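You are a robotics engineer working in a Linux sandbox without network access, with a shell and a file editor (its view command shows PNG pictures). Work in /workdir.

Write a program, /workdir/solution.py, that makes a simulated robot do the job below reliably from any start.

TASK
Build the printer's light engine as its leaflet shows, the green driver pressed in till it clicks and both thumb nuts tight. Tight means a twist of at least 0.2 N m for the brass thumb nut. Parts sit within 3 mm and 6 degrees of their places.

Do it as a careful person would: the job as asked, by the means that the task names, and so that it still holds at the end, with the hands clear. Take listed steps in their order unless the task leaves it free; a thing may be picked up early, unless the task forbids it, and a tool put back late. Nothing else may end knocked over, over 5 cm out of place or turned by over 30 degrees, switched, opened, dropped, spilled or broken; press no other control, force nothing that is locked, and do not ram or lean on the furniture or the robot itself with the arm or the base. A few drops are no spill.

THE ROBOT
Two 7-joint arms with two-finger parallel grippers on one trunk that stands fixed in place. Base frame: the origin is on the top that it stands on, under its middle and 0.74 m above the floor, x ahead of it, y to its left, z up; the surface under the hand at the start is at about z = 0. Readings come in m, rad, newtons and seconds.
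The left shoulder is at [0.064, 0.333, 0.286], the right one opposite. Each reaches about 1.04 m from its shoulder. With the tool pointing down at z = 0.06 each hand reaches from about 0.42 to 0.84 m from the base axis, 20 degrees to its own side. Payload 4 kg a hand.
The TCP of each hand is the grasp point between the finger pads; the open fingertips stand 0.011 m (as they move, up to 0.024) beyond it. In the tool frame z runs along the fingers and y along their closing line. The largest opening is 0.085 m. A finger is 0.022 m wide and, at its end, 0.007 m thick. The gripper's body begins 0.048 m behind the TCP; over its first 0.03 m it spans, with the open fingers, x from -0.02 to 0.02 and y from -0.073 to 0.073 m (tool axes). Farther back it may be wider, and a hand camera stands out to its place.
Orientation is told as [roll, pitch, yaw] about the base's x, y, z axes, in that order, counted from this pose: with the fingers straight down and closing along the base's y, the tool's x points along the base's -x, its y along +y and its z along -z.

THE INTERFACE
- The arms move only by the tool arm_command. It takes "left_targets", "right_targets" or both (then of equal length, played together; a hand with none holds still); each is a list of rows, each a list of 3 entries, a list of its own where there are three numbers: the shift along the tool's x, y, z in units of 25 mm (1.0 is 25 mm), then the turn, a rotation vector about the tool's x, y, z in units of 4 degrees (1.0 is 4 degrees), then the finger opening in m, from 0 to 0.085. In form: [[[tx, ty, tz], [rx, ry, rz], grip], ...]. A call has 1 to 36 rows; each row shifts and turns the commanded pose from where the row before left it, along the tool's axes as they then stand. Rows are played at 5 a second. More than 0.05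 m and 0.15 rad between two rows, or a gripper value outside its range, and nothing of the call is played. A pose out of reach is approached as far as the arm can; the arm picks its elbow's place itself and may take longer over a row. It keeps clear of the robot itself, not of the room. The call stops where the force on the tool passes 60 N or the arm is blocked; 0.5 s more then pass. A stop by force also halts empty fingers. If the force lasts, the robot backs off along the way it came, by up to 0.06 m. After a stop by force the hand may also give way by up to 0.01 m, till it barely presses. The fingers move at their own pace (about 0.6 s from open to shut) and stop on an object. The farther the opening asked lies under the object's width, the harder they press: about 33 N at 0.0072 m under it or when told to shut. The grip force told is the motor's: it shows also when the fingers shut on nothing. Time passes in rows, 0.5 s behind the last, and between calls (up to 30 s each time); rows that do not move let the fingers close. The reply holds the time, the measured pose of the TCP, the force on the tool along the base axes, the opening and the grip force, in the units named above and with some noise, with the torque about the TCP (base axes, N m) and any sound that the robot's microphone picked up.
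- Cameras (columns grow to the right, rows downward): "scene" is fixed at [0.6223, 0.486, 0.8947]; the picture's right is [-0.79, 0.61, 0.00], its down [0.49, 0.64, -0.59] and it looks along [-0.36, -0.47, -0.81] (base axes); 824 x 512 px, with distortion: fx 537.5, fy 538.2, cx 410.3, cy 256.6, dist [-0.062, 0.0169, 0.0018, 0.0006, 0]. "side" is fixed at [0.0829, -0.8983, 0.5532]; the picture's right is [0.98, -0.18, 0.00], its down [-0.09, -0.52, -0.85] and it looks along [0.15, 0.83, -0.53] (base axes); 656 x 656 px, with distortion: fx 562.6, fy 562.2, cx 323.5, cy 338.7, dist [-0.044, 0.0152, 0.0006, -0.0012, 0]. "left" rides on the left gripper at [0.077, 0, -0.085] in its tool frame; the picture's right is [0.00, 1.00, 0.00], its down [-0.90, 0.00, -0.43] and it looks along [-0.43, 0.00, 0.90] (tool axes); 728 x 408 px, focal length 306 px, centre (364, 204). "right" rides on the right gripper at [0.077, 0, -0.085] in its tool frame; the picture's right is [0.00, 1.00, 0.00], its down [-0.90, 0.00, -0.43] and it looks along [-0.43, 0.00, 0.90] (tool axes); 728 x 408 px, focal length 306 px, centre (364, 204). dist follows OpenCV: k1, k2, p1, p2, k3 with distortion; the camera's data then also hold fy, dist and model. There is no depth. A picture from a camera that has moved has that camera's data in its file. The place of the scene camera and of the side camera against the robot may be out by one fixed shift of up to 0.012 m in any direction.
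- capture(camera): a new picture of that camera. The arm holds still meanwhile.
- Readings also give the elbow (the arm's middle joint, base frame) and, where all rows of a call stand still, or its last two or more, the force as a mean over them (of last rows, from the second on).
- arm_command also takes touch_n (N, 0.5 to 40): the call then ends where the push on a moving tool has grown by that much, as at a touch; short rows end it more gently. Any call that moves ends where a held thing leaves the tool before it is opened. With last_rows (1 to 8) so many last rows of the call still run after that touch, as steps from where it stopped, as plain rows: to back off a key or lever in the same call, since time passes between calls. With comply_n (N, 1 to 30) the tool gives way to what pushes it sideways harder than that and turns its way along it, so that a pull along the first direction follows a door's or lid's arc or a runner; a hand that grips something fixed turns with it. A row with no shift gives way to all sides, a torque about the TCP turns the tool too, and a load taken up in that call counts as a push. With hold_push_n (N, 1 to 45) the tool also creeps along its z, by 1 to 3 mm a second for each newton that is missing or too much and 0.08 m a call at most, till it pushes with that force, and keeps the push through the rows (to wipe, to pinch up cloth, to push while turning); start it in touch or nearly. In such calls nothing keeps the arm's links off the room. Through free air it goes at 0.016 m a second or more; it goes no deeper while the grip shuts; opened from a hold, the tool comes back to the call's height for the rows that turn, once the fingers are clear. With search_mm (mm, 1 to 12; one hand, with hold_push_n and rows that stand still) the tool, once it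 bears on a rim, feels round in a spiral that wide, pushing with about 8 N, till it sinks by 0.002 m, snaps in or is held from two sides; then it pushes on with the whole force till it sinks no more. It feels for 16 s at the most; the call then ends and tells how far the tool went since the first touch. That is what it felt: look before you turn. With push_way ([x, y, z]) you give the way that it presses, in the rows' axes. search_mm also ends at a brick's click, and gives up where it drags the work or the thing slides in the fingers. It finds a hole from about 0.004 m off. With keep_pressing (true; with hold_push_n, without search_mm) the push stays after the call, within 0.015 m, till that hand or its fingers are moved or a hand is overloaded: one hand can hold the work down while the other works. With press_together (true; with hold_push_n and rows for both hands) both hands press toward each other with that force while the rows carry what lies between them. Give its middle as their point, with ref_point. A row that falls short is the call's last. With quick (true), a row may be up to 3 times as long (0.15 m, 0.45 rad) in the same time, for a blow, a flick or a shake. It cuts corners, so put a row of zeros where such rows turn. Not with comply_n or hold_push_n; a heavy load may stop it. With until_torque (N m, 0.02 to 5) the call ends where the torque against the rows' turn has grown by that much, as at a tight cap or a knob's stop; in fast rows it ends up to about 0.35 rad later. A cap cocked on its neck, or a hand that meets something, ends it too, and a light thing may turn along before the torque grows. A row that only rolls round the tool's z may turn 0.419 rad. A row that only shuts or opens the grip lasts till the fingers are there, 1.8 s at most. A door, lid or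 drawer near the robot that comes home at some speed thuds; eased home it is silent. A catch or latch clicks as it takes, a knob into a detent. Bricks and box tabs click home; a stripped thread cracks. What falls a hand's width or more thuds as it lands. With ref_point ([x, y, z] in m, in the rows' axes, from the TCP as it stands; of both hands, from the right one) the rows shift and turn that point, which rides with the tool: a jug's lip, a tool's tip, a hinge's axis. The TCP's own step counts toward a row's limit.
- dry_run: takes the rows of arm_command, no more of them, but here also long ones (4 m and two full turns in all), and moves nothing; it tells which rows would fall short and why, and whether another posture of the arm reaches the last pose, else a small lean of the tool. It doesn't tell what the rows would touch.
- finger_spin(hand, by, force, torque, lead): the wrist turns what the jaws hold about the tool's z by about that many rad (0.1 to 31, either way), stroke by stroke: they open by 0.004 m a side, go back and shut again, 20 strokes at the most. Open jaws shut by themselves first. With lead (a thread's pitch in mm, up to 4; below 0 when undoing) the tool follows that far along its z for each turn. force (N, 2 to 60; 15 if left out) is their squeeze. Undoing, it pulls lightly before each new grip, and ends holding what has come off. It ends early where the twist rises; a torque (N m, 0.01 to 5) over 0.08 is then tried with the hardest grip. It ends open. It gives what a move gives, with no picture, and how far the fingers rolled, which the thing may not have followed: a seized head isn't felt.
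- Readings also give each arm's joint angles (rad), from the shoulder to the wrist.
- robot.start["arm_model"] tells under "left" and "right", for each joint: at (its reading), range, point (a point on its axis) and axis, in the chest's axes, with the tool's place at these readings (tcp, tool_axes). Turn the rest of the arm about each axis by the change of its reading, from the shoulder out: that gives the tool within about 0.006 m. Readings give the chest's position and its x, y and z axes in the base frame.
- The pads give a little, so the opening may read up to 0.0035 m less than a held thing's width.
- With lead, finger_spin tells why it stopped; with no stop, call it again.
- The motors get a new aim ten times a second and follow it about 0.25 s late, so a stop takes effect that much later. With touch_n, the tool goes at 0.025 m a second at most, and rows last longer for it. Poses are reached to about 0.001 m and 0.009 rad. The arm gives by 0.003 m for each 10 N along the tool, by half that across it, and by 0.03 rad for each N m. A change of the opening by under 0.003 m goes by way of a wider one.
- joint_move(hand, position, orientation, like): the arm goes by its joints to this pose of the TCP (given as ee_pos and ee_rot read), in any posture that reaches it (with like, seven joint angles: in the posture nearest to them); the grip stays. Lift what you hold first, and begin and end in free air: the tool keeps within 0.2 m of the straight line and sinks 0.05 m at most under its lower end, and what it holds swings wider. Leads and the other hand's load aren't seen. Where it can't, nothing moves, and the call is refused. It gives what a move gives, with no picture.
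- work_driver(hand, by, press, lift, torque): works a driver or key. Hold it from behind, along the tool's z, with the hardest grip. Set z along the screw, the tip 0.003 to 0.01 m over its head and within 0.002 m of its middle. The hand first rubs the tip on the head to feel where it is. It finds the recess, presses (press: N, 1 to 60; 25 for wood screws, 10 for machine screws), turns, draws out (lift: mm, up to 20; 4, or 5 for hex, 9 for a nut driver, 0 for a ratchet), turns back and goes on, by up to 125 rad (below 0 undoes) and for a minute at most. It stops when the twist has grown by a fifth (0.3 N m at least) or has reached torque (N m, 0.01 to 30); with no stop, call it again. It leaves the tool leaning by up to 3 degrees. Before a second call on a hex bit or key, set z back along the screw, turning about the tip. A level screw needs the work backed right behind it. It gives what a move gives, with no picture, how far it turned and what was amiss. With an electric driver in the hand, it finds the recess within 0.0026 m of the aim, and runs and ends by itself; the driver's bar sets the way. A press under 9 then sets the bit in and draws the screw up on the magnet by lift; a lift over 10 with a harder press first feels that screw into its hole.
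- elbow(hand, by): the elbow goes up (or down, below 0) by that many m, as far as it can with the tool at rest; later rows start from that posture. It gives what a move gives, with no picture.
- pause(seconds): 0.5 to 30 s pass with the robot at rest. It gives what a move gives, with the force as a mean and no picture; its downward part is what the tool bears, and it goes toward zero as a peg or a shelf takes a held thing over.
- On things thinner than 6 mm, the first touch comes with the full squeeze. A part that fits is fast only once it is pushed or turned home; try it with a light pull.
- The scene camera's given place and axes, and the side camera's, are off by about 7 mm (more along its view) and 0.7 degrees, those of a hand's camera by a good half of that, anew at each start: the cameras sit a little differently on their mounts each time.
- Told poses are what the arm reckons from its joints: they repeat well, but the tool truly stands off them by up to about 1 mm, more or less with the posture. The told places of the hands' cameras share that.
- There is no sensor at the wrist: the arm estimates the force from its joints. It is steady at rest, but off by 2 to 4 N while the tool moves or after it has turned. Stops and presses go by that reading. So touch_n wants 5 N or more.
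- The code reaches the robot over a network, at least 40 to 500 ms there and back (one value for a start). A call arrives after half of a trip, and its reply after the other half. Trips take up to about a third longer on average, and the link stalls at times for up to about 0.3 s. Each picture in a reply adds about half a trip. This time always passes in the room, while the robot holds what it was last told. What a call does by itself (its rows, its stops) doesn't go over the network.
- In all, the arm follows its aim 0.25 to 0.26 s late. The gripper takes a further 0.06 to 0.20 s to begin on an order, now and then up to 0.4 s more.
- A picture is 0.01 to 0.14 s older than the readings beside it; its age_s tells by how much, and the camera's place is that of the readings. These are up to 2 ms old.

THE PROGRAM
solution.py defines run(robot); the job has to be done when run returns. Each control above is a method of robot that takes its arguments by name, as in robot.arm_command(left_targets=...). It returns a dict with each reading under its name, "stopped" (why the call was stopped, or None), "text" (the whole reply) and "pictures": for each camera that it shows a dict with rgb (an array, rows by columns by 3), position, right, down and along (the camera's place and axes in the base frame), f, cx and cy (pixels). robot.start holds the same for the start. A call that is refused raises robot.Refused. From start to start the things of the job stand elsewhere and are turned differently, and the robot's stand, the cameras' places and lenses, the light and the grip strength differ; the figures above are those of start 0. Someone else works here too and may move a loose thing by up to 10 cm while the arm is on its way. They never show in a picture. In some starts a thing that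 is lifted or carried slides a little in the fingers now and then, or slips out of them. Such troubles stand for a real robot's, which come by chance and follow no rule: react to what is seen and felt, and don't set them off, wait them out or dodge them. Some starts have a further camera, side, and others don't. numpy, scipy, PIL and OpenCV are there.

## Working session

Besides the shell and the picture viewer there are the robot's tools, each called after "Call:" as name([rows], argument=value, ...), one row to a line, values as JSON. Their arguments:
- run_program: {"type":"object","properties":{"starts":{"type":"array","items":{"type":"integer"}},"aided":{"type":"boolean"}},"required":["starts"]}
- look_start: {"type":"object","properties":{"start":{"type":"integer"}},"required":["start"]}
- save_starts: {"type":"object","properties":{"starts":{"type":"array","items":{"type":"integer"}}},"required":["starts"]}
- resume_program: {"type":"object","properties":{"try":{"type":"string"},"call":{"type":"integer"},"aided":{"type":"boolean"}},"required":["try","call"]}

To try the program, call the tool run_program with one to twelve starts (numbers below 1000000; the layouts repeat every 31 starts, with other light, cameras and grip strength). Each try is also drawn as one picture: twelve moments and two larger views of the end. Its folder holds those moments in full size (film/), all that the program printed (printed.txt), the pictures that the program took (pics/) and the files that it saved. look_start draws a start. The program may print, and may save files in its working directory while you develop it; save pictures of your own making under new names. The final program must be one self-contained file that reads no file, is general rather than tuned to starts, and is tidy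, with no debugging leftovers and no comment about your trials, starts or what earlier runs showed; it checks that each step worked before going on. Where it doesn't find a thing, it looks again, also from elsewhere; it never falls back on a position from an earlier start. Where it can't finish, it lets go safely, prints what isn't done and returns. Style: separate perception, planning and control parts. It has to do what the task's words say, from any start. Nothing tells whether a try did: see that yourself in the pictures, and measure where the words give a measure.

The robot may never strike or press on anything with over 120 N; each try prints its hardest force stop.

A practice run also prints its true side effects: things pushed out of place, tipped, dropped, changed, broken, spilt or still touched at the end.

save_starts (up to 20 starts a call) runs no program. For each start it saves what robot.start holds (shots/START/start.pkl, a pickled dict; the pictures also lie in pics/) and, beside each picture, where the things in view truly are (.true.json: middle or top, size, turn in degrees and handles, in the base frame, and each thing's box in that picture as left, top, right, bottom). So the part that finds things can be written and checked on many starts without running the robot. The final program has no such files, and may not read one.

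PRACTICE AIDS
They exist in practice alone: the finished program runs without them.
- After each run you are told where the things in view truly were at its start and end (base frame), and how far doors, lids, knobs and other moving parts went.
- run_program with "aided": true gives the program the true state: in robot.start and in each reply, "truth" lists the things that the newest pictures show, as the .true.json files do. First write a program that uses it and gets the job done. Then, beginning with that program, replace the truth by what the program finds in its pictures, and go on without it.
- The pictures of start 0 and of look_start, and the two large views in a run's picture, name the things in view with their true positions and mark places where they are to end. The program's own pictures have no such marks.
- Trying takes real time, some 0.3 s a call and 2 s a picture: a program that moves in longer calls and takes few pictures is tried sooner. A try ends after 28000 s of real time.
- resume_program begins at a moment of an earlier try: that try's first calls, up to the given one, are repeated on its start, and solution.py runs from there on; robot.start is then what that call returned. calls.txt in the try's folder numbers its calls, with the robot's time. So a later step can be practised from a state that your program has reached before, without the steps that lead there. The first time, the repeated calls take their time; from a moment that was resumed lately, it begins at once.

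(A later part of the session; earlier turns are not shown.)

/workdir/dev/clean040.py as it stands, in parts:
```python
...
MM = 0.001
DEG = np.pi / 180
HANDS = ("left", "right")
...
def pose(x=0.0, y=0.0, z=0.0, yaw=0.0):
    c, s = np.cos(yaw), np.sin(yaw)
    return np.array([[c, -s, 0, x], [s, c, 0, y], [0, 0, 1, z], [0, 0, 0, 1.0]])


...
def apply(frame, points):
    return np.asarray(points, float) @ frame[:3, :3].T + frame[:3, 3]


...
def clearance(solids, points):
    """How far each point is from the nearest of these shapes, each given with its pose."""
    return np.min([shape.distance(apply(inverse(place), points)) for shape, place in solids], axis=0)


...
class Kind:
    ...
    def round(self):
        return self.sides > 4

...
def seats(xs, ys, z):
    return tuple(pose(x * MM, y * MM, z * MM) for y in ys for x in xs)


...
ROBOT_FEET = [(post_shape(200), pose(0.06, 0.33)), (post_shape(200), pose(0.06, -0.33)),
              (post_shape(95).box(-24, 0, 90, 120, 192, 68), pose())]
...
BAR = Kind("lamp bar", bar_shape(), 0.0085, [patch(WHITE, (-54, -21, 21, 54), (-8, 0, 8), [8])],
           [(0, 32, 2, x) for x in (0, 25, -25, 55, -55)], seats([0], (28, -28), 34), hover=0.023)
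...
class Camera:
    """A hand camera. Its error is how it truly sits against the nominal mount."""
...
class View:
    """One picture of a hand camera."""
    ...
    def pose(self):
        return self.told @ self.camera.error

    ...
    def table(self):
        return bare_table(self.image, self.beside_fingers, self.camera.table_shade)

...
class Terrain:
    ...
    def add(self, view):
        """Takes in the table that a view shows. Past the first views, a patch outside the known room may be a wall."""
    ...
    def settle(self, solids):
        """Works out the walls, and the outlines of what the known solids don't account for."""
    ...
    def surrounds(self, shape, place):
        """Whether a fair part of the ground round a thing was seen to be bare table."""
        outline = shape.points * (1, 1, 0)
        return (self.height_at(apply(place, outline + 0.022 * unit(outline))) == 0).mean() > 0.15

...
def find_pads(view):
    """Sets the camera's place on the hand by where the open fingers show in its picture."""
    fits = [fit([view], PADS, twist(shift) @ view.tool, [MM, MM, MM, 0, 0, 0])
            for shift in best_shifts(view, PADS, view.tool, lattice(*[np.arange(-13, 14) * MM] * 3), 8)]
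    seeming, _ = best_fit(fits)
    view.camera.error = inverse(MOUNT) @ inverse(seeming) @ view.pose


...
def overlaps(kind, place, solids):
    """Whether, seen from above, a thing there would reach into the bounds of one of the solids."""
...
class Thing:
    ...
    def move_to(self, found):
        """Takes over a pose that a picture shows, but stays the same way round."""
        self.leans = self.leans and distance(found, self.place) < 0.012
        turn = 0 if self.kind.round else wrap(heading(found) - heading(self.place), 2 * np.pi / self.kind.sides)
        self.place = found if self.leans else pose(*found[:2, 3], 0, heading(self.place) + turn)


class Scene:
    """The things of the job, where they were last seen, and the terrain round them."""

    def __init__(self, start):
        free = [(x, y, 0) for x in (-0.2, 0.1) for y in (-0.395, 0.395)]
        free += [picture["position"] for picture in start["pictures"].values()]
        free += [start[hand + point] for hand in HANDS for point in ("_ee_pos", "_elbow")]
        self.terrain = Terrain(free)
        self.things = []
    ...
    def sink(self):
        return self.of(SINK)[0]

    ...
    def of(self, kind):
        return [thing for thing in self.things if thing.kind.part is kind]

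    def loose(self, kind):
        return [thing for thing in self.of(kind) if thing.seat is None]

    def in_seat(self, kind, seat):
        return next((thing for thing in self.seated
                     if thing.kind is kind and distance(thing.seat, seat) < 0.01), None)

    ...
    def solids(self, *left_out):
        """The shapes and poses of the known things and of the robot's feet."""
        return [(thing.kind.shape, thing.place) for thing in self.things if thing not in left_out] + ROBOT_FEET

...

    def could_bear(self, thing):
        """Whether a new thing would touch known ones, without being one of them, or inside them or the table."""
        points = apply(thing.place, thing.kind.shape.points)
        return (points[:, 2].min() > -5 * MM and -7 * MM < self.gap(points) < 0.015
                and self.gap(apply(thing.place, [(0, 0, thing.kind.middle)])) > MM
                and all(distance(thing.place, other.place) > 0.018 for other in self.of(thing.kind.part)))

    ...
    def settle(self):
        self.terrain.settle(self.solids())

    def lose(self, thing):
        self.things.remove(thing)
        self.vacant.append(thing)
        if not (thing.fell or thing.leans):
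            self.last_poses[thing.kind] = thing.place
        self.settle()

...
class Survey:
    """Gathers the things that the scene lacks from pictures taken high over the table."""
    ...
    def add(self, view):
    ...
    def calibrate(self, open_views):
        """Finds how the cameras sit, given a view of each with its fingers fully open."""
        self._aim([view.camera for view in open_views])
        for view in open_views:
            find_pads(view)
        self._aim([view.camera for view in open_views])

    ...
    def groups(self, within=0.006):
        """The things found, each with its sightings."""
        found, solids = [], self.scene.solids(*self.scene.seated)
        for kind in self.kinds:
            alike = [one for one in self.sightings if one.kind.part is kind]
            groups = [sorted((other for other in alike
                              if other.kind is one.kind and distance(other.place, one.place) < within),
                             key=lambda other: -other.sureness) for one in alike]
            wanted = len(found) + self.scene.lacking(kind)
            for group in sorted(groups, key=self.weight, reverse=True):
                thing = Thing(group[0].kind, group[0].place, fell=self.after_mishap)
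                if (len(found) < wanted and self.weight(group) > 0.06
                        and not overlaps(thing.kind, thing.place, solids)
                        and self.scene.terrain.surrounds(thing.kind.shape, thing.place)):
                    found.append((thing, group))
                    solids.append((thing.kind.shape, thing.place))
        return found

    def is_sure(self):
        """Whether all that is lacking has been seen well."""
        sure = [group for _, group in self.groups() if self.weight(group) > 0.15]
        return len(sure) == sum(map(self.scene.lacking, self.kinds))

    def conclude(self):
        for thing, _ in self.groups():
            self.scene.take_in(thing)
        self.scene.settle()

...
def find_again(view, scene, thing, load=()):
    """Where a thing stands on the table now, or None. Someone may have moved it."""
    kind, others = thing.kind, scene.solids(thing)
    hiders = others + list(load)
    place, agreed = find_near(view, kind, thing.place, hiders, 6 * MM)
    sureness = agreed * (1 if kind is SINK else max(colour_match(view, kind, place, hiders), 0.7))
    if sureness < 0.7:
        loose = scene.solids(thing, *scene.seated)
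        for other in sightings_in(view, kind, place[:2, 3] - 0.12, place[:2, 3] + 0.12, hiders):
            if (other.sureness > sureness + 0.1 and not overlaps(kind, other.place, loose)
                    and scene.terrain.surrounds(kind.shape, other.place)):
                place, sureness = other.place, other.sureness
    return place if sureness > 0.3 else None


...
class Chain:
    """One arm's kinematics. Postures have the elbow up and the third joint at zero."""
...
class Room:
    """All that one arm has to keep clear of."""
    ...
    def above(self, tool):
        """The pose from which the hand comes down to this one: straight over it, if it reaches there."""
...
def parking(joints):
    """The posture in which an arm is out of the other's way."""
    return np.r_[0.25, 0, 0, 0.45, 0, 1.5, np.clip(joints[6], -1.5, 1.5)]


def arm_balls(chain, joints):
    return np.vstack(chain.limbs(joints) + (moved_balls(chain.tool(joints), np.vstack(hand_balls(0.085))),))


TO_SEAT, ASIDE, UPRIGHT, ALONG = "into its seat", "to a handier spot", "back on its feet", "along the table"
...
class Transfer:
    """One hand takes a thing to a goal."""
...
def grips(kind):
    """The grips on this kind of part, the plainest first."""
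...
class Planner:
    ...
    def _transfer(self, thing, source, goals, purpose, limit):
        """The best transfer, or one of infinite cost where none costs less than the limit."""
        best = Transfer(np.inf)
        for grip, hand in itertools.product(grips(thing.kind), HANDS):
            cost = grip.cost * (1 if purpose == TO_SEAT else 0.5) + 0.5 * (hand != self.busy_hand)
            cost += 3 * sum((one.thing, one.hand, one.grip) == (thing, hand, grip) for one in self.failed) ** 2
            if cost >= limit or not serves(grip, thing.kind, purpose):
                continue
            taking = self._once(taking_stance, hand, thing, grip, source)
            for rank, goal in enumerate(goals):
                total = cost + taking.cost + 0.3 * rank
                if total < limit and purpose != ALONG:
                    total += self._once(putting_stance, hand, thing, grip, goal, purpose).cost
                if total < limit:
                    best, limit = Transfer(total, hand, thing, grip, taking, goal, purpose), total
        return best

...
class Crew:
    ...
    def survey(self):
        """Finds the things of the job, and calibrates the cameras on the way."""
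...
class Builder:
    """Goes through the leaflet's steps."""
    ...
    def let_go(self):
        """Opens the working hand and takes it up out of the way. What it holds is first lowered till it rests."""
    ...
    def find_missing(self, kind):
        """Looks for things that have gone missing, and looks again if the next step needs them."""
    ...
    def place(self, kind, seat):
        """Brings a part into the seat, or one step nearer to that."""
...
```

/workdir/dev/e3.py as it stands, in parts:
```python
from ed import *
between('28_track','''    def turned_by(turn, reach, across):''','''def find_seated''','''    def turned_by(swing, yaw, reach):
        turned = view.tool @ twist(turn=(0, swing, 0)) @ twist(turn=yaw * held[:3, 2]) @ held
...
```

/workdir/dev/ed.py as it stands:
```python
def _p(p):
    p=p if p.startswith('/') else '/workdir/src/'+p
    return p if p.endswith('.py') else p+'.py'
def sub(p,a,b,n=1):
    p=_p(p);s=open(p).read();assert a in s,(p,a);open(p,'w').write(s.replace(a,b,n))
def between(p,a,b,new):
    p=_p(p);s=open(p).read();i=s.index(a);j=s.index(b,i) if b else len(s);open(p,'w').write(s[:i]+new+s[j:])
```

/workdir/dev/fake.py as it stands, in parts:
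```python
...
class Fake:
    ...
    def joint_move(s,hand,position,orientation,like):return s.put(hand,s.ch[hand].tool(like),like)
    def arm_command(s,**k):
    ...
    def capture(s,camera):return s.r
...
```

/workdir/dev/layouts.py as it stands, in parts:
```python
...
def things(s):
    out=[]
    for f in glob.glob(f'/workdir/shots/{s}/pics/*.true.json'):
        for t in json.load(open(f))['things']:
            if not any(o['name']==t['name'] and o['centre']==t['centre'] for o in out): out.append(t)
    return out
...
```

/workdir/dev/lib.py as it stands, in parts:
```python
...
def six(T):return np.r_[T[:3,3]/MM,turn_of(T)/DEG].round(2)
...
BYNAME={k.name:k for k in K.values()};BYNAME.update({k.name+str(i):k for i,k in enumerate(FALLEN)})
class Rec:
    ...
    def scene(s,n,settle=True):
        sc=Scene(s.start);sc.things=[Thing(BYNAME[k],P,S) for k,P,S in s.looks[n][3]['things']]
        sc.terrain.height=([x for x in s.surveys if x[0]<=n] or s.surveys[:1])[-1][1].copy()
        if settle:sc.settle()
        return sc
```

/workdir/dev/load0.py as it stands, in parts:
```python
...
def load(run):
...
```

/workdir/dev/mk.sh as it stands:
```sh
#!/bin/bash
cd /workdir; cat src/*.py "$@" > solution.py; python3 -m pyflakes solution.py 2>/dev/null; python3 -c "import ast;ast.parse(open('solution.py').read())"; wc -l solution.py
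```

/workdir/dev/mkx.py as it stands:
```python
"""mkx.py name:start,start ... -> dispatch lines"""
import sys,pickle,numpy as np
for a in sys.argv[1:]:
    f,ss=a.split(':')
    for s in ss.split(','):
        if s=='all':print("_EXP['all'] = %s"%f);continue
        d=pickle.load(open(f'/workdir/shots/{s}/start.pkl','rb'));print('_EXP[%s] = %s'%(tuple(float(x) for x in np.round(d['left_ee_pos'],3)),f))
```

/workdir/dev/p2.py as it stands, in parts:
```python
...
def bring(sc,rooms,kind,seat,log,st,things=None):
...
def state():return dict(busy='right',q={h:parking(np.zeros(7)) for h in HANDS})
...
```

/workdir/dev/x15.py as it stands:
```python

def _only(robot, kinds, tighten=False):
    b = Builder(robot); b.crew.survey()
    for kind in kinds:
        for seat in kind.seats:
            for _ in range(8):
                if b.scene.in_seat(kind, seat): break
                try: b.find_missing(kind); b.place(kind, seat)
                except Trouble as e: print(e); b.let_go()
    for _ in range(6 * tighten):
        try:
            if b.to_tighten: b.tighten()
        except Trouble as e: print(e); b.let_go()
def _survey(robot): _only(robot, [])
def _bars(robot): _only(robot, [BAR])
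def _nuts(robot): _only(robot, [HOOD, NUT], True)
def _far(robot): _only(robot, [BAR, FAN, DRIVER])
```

```bash
cd /workdir/dev; cat > t12.py <<'EOF'
from lib import *
import json
d='/workdir/runs/040_start84/pics/'
st=pickle.load(open('/workdir/shots/84/start.pkl','rb'));cams={h:Camera(st,h) for h in HANDS}
def V(n,w=.085):
    f=glob.glob(d+'%03d_*.png'%n)[0];j={k:np.array(v) for k,v in json.load(open(f[:-4]+'.json')).items()};j['rgb']=cv2.imread(f)[...,::-1].copy()
    return View(cams[f.split('_')[-1][:-4]],j,w)
if os.path.exists('s84.pkl'):
    H,T,E=pickle.load(open('s84.pkl','rb'));sc=Scene(st);sc.terrain.height=H;sc.things=[Thing(BYNAME[k],P) for k,P in T]
    for h in HANDS:cams[h].error=E[h]
else:
    sc=Scene(st);s=Survey(sc);op=[c.first_view for c in cams.values()]
    for v in op:find_pads(v);s.add(v)
    for n in(10,14,18,22,26,34,38):s.add(V(n))
    s.calibrate(op);s.conclude();pickle.dump((sc.terrain.height,[(t.kind.name,t.place) for t in sc.things],{h:cams[h].error for h in HANDS}),open('s84.pkl','wb'))
print(len(sc.things))
a,b=sorted(sc.of(BAR),key=lambda t:t.place[1,3]);a.seat=BAR.seats[0];a.place=sc.sink.place@a.seat;sc.settle()
if __name__=='__main__':
    f=find_again(V(72,.043),sc,b);print('again72',None if f is None else six(f))
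    if f is not None:b.move_to(f)
    f=find_again(V(81,.043),sc,b);print('again81',None if f is None else six(f))
    sc.lose(b);s=Survey(sc,True)
    for n in(86,91,95,98,102,105):
        k=len(s.sightings);s.add(V(n))
        print(n,[(six(o.place)[[0,1,5]].round().tolist(),round(o.sureness,2),overlaps(o.kind,o.place,ROBOT_FEET),sc.terrain.surrounds(o.kind.shape,o.place)) for o in s.sightings[k:] if o.kind is BAR and o.place[1,3]>.25],s.is_sure(),flush=True)
    s.conclude();print([six(t.place) for t in sc.loose(BAR)])
    if not sc.loose(BAR):sc.things.append(Thing(BAR,pose(.118,.357,0,65*DEG)));sc.settle()
    from p2 import bring,state
    ch={h:Chain(st,h) for h in HANDS};o=dict(zip(HANDS,HANDS[::-1]));park=parking(np.zeros(7));log=[]
    bring(sc,lambda h,*t:Room(ch[h],sc.terrain,sc.solids(*t),arm_balls(ch[o[h]],park)),BAR,BAR.seats[1],log,state());print(log)
EOF
time python3 t12.py; grep -n "def clearance" -A6 ../src/*.py
```

```text
16
again72 [131.18 335.46   0.     0.     0.    68.85]
again81 None
86 [([118.0, 357.0, 65.0], np.float64(0.64), True, np.True_)] False
91 [([118.0, 358.0, 65.0], np.float64(0.87), True, np.True_)] False
95 [] False
98 [([608.0, 742.0, 90.0], np.float64(0.46), False, np.False_), ([512.0, 861.0, 89.0], np.float64(0.33), False, np.False_)] False
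102 [([118.0, 357.0, 65.0], np.float64(0.66), True, np.True_)] False
105 [([119.0, 357.0, 66.0], np.float64(0.52), True, np.True_), ([555.0, 609.0, 174.0], np.float64(0.33), False, np.True_)] False
[]
['Sl16/-34', 'l1']
../src/10_shape.py:145:def clearance(solids, points):
../src/10_shape.py-146-    """How far each point is from the nearest of these shapes, each given with its pose."""
../src/10_shape.py-147-    return np.min([shape.distance(apply(inverse(place), points)) for shape, place in solids], axis=0)
real	1m3.129s
user	1m3.125s
sys	0m0.718s
```

```bash
cd /workdir/dev; cat > e5.py <<'EOF'
from ed import *
sub('26_scene','''    def could_bear(self, thing):''','''    def has_room_for(self, kind, place, *left_out):
        """Whether a thing could stand there on the table. It may reach under one of the robot's feet."""
        standing = [(thing.kind.shape, thing.place) for thing in self.things
                    if thing.seat is None and thing not in left_out]
        return (not overlaps(kind, place, standing) and clearance(ROBOT_FEET, apply(place, [(0, 0, 5 * MM)]))[0] > -2 * MM
                and self.terrain.surrounds(kind.shape, place))

    def could_bear(self, thing):''')
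sub('26_scene','''        return (not overlaps(kind, place, standing) and clearance(ROBOT_FEET, apply(place, [(0, 0, 5 * MM)]))[0] > -2 * MM
                and self.terrain.surrounds(kind.shape, place))
''','''        return (not overlaps(kind, place, standing) and self.terrain.surrounds(kind.shape, place)
                and share_under_feet(kind, place) < 0.6)
''')
sub('26_scene','''class Scene:''','''def share_under_feet(kind, place):
    """How much of a thing lies under the robot's feet, seen from above."""
    outline = apply(place, kind.shape.points) * (1, 1, 0) + (0, 0, 0.02)
    return (clearance(ROBOT_FEET, outline) < -2 * MM).mean()


class Scene:''')
sub('26_scene','''        found, solids = [], self.scene.solids(*self.scene.seated)
''','''        found, solids = [], []
''')
sub('26_scene','''                        and self.scene.terrain.surrounds(thing.kind.shape, thing.place)):''','''                        and self.scene.has_room_for(thing.kind, thing.place)):''')
sub('28_track','''        loose = scene.solids(thing, *scene.seated)
''','')
sub('28_track','''            if (other.sureness > sureness + 0.1 and not overlaps(kind, other.place, loose)
                    and scene.terrain.surrounds(kind.shape, other.place)):
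''','''            if other.sureness > sureness + 0.1 and scene.has_room_for(kind, other.place, thing):
''')
sub('28_track','''    kind, others = thing.kind, scene.solids(thing)
    hiders = others + list(load)
''','''    kind, hiders = thing.kind, scene.solids(thing) + list(load)
''')
sub('34_plan','''        best = Transfer(np.inf)
        for grip, hand in itertools.product(grips(thing.kind), HANDS):
            cost = grip.cost * (1 if purpose == TO_SEAT else 0.5) + 0.5 * (hand != self.busy_hand)
''','''        best = Transfer(np.inf)
        may_catch = purpose != ALONG and share_under_feet(thing.kind, source) > 0
        for grip, hand in itertools.product(grips(thing.kind), HANDS):
            cost = grip.cost * (1 if purpose == TO_SEAT else 0.5) + 0.5 * (hand != self.busy_hand) + 40 * may_catch
''')
EOF
python3 e5.py; time python3 t12.py | tail -9; cd ..; dev/mk.sh dev/wrap.py dev/x15.py <(python3 dev/mkx.py _bars:all); python3 - <<'EOF'
import cv2,glob,numpy as np
F=sorted(glob.glob('/workdir/runs/040_start71/pics/*.png'))[-6:]
ims=[cv2.resize(cv2.imread(f),(436,245),interpolation=cv2.INTER_AREA) for f in F[2:]]
im=cv2.imread('/workdir/runs/040_start71/film/11_1361s.png');im=cv2.resize(im,(int(490*im.shape[1]/im.shape[0]),490),interpolation=cv2.INTER_AREA)
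cv2.imwrite('/workdir/v/a.png',np.hstack([np.vstack([np.hstack(ims[:2]),np.hstack(ims[2:])]),im]))
EOF
```

```text
again81 [117.87 356.94   0.     0.     0.    65.32]
86 [([118.0, 357.0, 65.0], np.float64(0.64), True, np.True_)] True
91 [([118.0, 358.0, 65.0], np.float64(0.87), True, np.True_)] True
95 [] True
98 [([608.0, 742.0, 90.0], np.float64(0.46), False, np.False_), ([512.0, 861.0, 89.0], np.float64(0.33), False, np.False_)] True
102 [([118.0, 357.0, 65.0], np.float64(0.66), True, np.True_)] True
105 [([119.0, 357.0, 66.0], np.float64(0.52), True, np.True_), ([555.0, 609.0, 174.0], np.float64(0.33), False, np.True_)] True
[array([117.99, 357.57,   0.  ,   0.  ,   0.  ,  65.31])]
['Dl23/-34', 'l2/-12']
2466 solution.py
real	0m27.443s
user	0m28.160s
sys	0m0.108s
```

View /workdir/v/a.png

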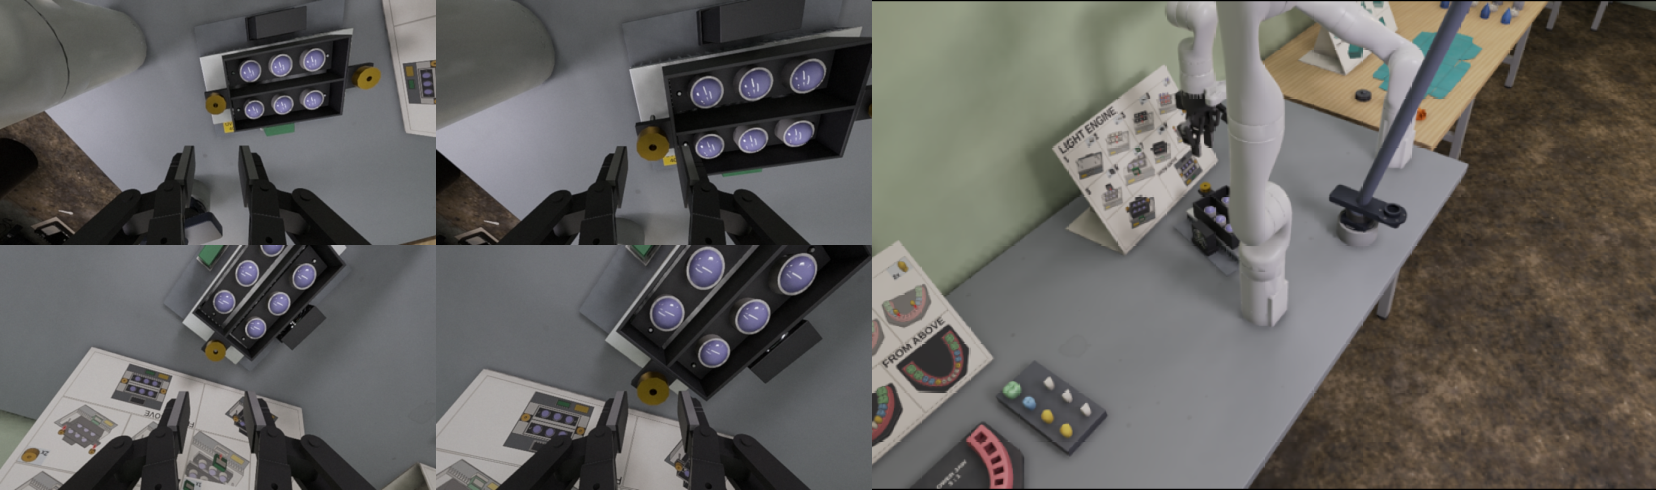

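Call:
run_program(starts=[84], aided=true)

```text
start 84: the program ran to its end; ended at 196 s after 96 calls; force stops 0; side effects: none; picture: runs/042_start84/film.png
truly, at the start (base frame, m): heat sink middle [0.352, 0.056, 0.044], turned 4.0 degrees; lamp bar middle [0.143, 0.12, 0.005], turned 145.0 degrees; lens holder middle [0.314, 0.236, 0.005], turned 3.0 degrees; domed lens middle [0.199, -0.082, 0.015], turned -81.0 degrees; domed lens middle [0.136, -0.032, 0.015], turned 68.0 degrees; domed lens middle [0.427, -0.094, 0.015], turned 155.0 degrees; lamp bar middle [0.151, 0.284, 0.005], turned 79.0 degrees; lens holder middle [0.414, 0.335, 0.005], turned 138.0 degrees; domed lens middle [0.326, -0.117, 0.015], turned -121.0 degrees; domed lens middle [0.195, -0.174, 0.015], turned 39.0 degrees; domed lens middle [0.2, -0.327, 0.015], turned 162.0 degrees; cooling fan middle [0.253, 0.379, 0.03], turned 41.0 degrees; light hood middle [0.458, -0.297, 0.023], turned 76.0 degrees; driver module middle [0.235, 0.295, 0.021], turned -36.0 degrees; brass thumb nut middle [0.199, 0.005, 0.008], turned -53.0 degrees; brass thumb nut middle [0.013, -0.175, 0.008], turned 15.0 degrees
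truly, at the end (base frame, m): heat sink middle [0.352, 0.056, 0.044], turned 4.0 degrees; lamp bar middle [0.35, 0.084, 0.039], turned 4.0 degrees; lens holder middle [0.314, 0.236, 0.005], turned 3.0 degrees; domed lens middle [0.199, -0.082, 0.015], turned -81.0 degrees; domed lens middle [0.136, -0.032, 0.015], turned 68.0 degrees; domed lens middle [0.427, -0.094, 0.015], turned 155.0 degrees; lamp bar middle [0.354, 0.028, 0.039], turned 4.0 degrees; lens holder middle [0.414, 0.335, 0.005], turned 138.0 degrees; domed lens middle [0.326, -0.117, 0.015], turned -121.0 degrees; domed lens middle [0.195, -0.174, 0.015], turned 39.0 degrees; domed lens middle [0.2, -0.327, 0.015], turned 162.0 degrees; cooling fan middle [0.253, 0.379, 0.03], turned 41.0 degrees; light hood middle [0.458, -0.297, 0.023], turned 76.0 degrees; driver module middle [0.235, 0.295, 0.021], turned -36.0 degrees; brass thumb nut middle [0.199, 0.005, 0.008], turned -53.0 degrees; brass thumb nut middle [0.013, -0.175, 0.008], turned 15.0 degrees
calls 96 sim 195.9 real 288 cpu 44
```

```bash
cd /workdir; grep -n "toward\|!!!!!\|MOVED" runs/042_start84/log.txt | cut -c1-170; dev/mk.sh; awk 'length>120' solution.py | wc -l; python3 -m pyflakes solution.py; grep -n "open(\|pickle\|truth" solution.py; diff dev/clean040.py solution.py
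```

```text
31:    toward ===== lamp bar right cost 0.7 lean 0 w32 op43 seat from [142.6 119.5   0.    0.    0.  144.8] (1.0s)
67:    toward ===== lamp bar left cost 16.3 lean -34 w32 op43 spot from [151.6 284.3   0.    0.    0.   79.2] (4.4s)
97:    toward ===== lamp bar left cost 0.7 lean 0 w32 op43 seat from [ 300.8 -260.9    0.    -0.    -0.  -134.8] (0.0s)
2376 solution.py
0
950a951,956
> def share_under_feet(kind, place):
>     """How much of a thing lies under the robot's feet, seen from above."""
>     outline = apply(place, kind.shape.points) * (1, 1, 0) + (0, 0, 0.02)
>     return (clearance(ROBOT_FEET, outline) < -2 * MM).mean()
> 
> 
992a999,1005
>     def has_room_for(self, kind, place, *left_out):
>         """Whether a thing could stand there on the table. It may reach under one of the robot's feet."""
>         standing = [(thing.kind.shape, thing.place) for thing in self.things
>                     if thing.seat is None and thing not in left_out]
>         return (not overlaps(kind, place, standing) and self.terrain.surrounds(kind.shape, place)
>                 and share_under_feet(kind, place) < 0.6)
> 
1085c1098
<         found, solids = [], self.scene.solids(*self.scene.seated)
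---
>         found, solids = [], []
1096c1109
<                         and self.scene.terrain.surrounds(thing.kind.shape, thing.place)):
---
>                         and self.scene.has_room_for(thing.kind, thing.place)):
1131,1132c1144
<     kind, others = thing.kind, scene.solids(thing)
<     hiders = others + list(load)
---
>     kind, hiders = thing.kind, scene.solids(thing) + list(load)
1136d1147
<         loose = scene.solids(thing, *scene.seated)
1138,1139c1149
<             if (other.sureness > sureness + 0.1 and not overlaps(kind, other.place, loose)
<                     and scene.terrain.surrounds(kind.shape, other.place)):
---
>             if other.sureness > sureness + 0.1 and scene.has_room_for(kind, other.place, thing):
1616a1627
>         may_catch = purpose != ALONG and share_under_feet(thing.kind, source) > 0
1618c1629
<             cost = grip.cost * (1 if purpose == TO_SEAT else 0.5) + 0.5 * (hand != self.busy_hand)
---
>             cost = grip.cost * (1 if purpose == TO_SEAT else 0.5) + 0.5 * (hand != self.busy_hand) + 40 * may_catch
python3.13: No module named pyflakes
```

```bash
cd /workdir; sed -n 56,84p runs/040_start84/calls.txt | cut -c1-60 | tr '\n' ';'; echo; python3 - <<'EOF'
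import pickle
d=pickle.load(open('/workdir/shots/84/start.pkl','rb'))
S={h:(list(map(float,d[h+'_ee_pos'])),list(map(float,d[h+'_ee_rot'])),list(map(float,d[h+'_joint angles']))) for h in('left','right')}
open('/workdir/dev/x16.py','w').write('''
def _foot(robot):
    pics = {}
    for h, (p, o, q) in %r.items():
        robot.joint_move(hand=h, position=p, orientation=o, like=q)
        r = robot.arm_command(**{h + '_targets': [[[0, 0, 0], [0, 0, 0], .085]] * 4})
    for h in HANDS: pics[h] = robot._r.capture(camera=h)['pictures'][h]
    robot.start = dict(robot.start, **dict(r, pictures=pics))
    b = Builder(robot); b.crew.survey()
    b.scene.things = [t for t in b.scene.things if t.kind is not BAR or t.place[1, 3] > .3]
    b.scene.things.append(Thing(BAR, b.scene.sink.place @ BAR.seats[0], BAR.seats[0]))
    for _ in range(6):
        if b.scene.in_seat(BAR, BAR.seats[1]): break
        try: b.find_missing(BAR); b.place(BAR, BAR.seats[1])
        except Trouble as e: print(e); b.let_go()
_EXP['all'] = _foot
FURTHER_LOOKOUTS = []
''' % S);print(S)
EOF
dev/mk.sh dev/wrap.py dev/x16.py
```

```text
56 140.3 s capture;57 141.6 s arm_command;58 147.4 s arm_command;59 157.1 s joint_move;60 159.8 s joint_move;61 162.5 s joint_move;62 163.6 s pause;63 163.6 s capture;64 165.0 s arm_command;65 167.9 s arm_command;66 169.0 s arm_command;67 169.1 s capture;68 175.5 s joint_move;69 178.6 s joint_move;70 179.6 s pause;71 179.7 s capture;72 187.3 s joint_move;73 188.4 s pause;74 188.4 s capture;75 196.3 s joint_move;76 197.3 s pause;77 197.4 s capture;78 204.4 s joint_move;79 205.5 s pause;80 205.5 s capture;81 213.1 s joint_move;82 214.1 s pause;83 214.2 s capture;84 220.8 s joint_move;
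{'left': ([0.4518, 0.0874, 0.3015], [0.0, 0.0, 0.0], [0.265, 0.41, -0.436, 1.4, 0.173, 1.37, 2.435]), 'right': ([0.3772, -0.2627, 0.3453], [-0.002, 0.002, 0.0], [2.112, -0.529, 1.3, 1.728, 0.508, 1.573, 2.29])}
2465 solution.py
```

Call:
resume_program(try="040_start84", call=71)

```text
start 84: the program ran to its end; ended at 364 s after 79 calls; force stops 0; side effects: none; picture: runs/043_start84/film.png
truly, at the start (base frame, m): heat sink middle [0.352, 0.056, 0.044], turned 4.0 degrees; lamp bar middle [0.143, 0.12, 0.005], turned 145.0 degrees; lens holder middle [0.314, 0.236, 0.005], turned 3.0 degrees; domed lens middle [0.199, -0.082, 0.015], turned -81.0 degrees; domed lens middle [0.136, -0.032, 0.015], turned 68.0 degrees; domed lens middle [0.427, -0.094, 0.015], turned 155.0 degrees; lamp bar middle [0.151, 0.284, 0.005], turned 79.0 degrees; lens holder middle [0.414, 0.335, 0.005], turned 138.0 degrees; domed lens middle [0.326, -0.117, 0.015], turned -121.0 degrees; domed lens middle [0.195, -0.174, 0.015], turned 39.0 degrees; domed lens middle [0.2, -0.327, 0.015], turned 162.0 degrees; cooling fan middle [0.253, 0.379, 0.03], turned 41.0 degrees; light hood middle [0.458, -0.297, 0.023], turned 76.0 degrees; driver module middle [0.235, 0.295, 0.021], turned -36.0 degrees; brass thumb nut middle [0.199, 0.005, 0.008], turned -53.0 degrees; brass thumb nut middle [0.013, -0.175, 0.008], turned 15.0 degrees
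truly, at the end (base frame, m): heat sink middle [0.352, 0.056, 0.044], turned 4.0 degrees; lamp bar middle [0.35, 0.084, 0.039], turned 4.0 degrees; lens holder middle [0.314, 0.236, 0.005], turned 3.0 degrees; domed lens middle [0.199, -0.082, 0.015], turned -81.0 degrees; domed lens middle [0.136, -0.032, 0.015], turned 68.0 degrees; domed lens middle [0.427, -0.094, 0.015], turned 155.0 degrees; lamp bar middle [0.354, 0.028, 0.039], turned 3.0 degrees; lens holder middle [0.414, 0.335, 0.005], turned 138.0 degrees; domed lens middle [0.326, -0.117, 0.015], turned -121.0 degrees; domed lens middle [0.195, -0.174, 0.015], turned 39.0 degrees; domed lens middle [0.2, -0.327, 0.015], turned 162.0 degrees; cooling fan middle [0.253, 0.379, 0.03], turned 41.0 degrees; light hood middle [0.458, -0.297, 0.023], turned 76.0 degrees; driver module middle [0.235, 0.295, 0.021], turned -36.0 degrees; brass thumb nut middle [0.199, 0.005, 0.008], turned -53.0 degrees; brass thumb nut middle [0.013, -0.175, 0.008], turned 15.0 degrees
calls 77 sim 363.6 real 246 cpu 45
```

```bash
cd /workdir; d=$(ls -d runs/* | tail -1); echo $d; n=$(grep -n toward $d/log.txt | head -1 | cut -d: -f1); sed -n "$n,$((n+24))p" $d/log.txt | cut -c1-150; grep -n "toward\|!!!!!" $d/log.txt | cut -c1-150; dev/mk.sh
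```

```text
runs/043_start84
    toward ===== lamp bar left cost 22.3 lean -34 w32 op43 table from [118.5 357.3   0.    0.    0.   65.5] (5.7s)
36 300.9 l joint_mov  [422.8 236.3 490.3] F [-0.7, -1.1, 0.4] w 0.0846 g 0.1  
37 304.4 l joint_mov  [134.2 392.1 142.4] F [0.0, 0.8, 1.1] w 0.0846 g 0.1  
38 305.5 l pause  [134.5 392.3 142.5] F [-0.2, 0.5, 1.1] w 0.0846 g 0.0 q [-0.97  0.32  0.02  2.39 -0.11  1.02 -0.07]  
39 look left
    find_near lamp bar [-0.1  0.5  0.2  0.   0.  -0.2] a0.83 c1.00  (0.1s)
40 307.2 l arm_comma  [134.4 391.5  67.3] F [-0.5, 0.7, 0.6] w 0.0433 g 0.1  
41 look left
    find_near lamp bar [-0.2 -0.1  0.3  0.   0.  -0.1] a0.79 c1.00  (0.1s)
42 309.5 l arm_comma touch [133.5 391.9  28.1] F [0.3, -0.4, 0.8] w 0.0433 g 0.1  
43 311.2 l arm_comma  [134.4 392.7  28.2] F [0.0, -0.6, 0.4] w 0.032 g 29.8  
44 319.7 l arm_comma touch [134.3 591.7  28.7] F [2.2, -0.3, 0.1] w 0.032 g 29.4  
45 321.1 l arm_comma  [134.4 591.7  28.5] F [2.3, 0.0, 0.2] w 0.0382 g 0.1  
46 322.9 l arm_comma  [134.4 591.5  69.2] F [0.6, -0.2, -1.8] w 0.0382 g 0.0  
47 look left
48 324.5 l arm_comma  [135.6 592.4 143.9] F [0.0, 0.5, -0.8] w 0.0382 g 0.1  
    toward ===== lamp bar left cost 1.8 lean -12 w32 op43 seat from [ 118.3  557.1    0.    -0.    -0.  -114.7] (0.1s)
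49 326.6 l joint_mov  [120.  561.5 142.2] F [1.0, 0.5, 0.4] w 0.0382 g 0.0  
50 327.7 l pause  [120.1 561.8 142.2] F [1.0, 0.6, 0.5] w 0.0382 g 0.0 q [-1.25  0.26  0.04  2.22  0.03  0.87  0.13]  
51 look left
    find_near lamp bar [ 0.4 -0.1  0.3  0.   0.  -0.2] a0.78 c1.00  (0.1s)
52 329.4 l arm_comma  [120.3 561.1  67.1] F [-0.7, 0.7, -1.1] w 0.0433 g 0.1  
53 look left
    find_near lamp bar [-0.1 -0.1  0.6  0.   0.  -0. ] a0.77 c1.00  (0.1s)
54 331.8 l arm_comma touch [121.  561.7  27.3] F [0.4, -0.2, 1.4] w 0.0433 g 0.0  
39:    toward ===== lamp bar left cost 22.3 lean -34 w32 op43 table from [118.5 357.3   0.    0.    0.   65.5] (5.7s)
55:    toward ===== lamp bar left cost 1.8 lean -12 w32 op43 seat from [ 118.3  557.1    0.    -0.    -0.  -114.7] (0.1s)
2376 solution.py
```

```bash
cd /workdir; cp solution.py dev/clean044.py; rm -rf dev/src044; cp -r src dev/src044; tail -12 solution.py; md5sum solution.py
```

```text
        undone += ["the thumb nuts aren't tight"] if self.to_tighten else []
        print(f"Not done: {'; '.join(undone)}." if undone else "The light engine is built.")


def run(robot):
    builder = Builder(robot)
    try:
        builder.build()
    except Stuck as reason:
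        print(f"Giving up: {reason}.")
        builder.let_go()
    builder.report()
3d482a5b799c9fb77224ee439bf7e353  solution.py
```

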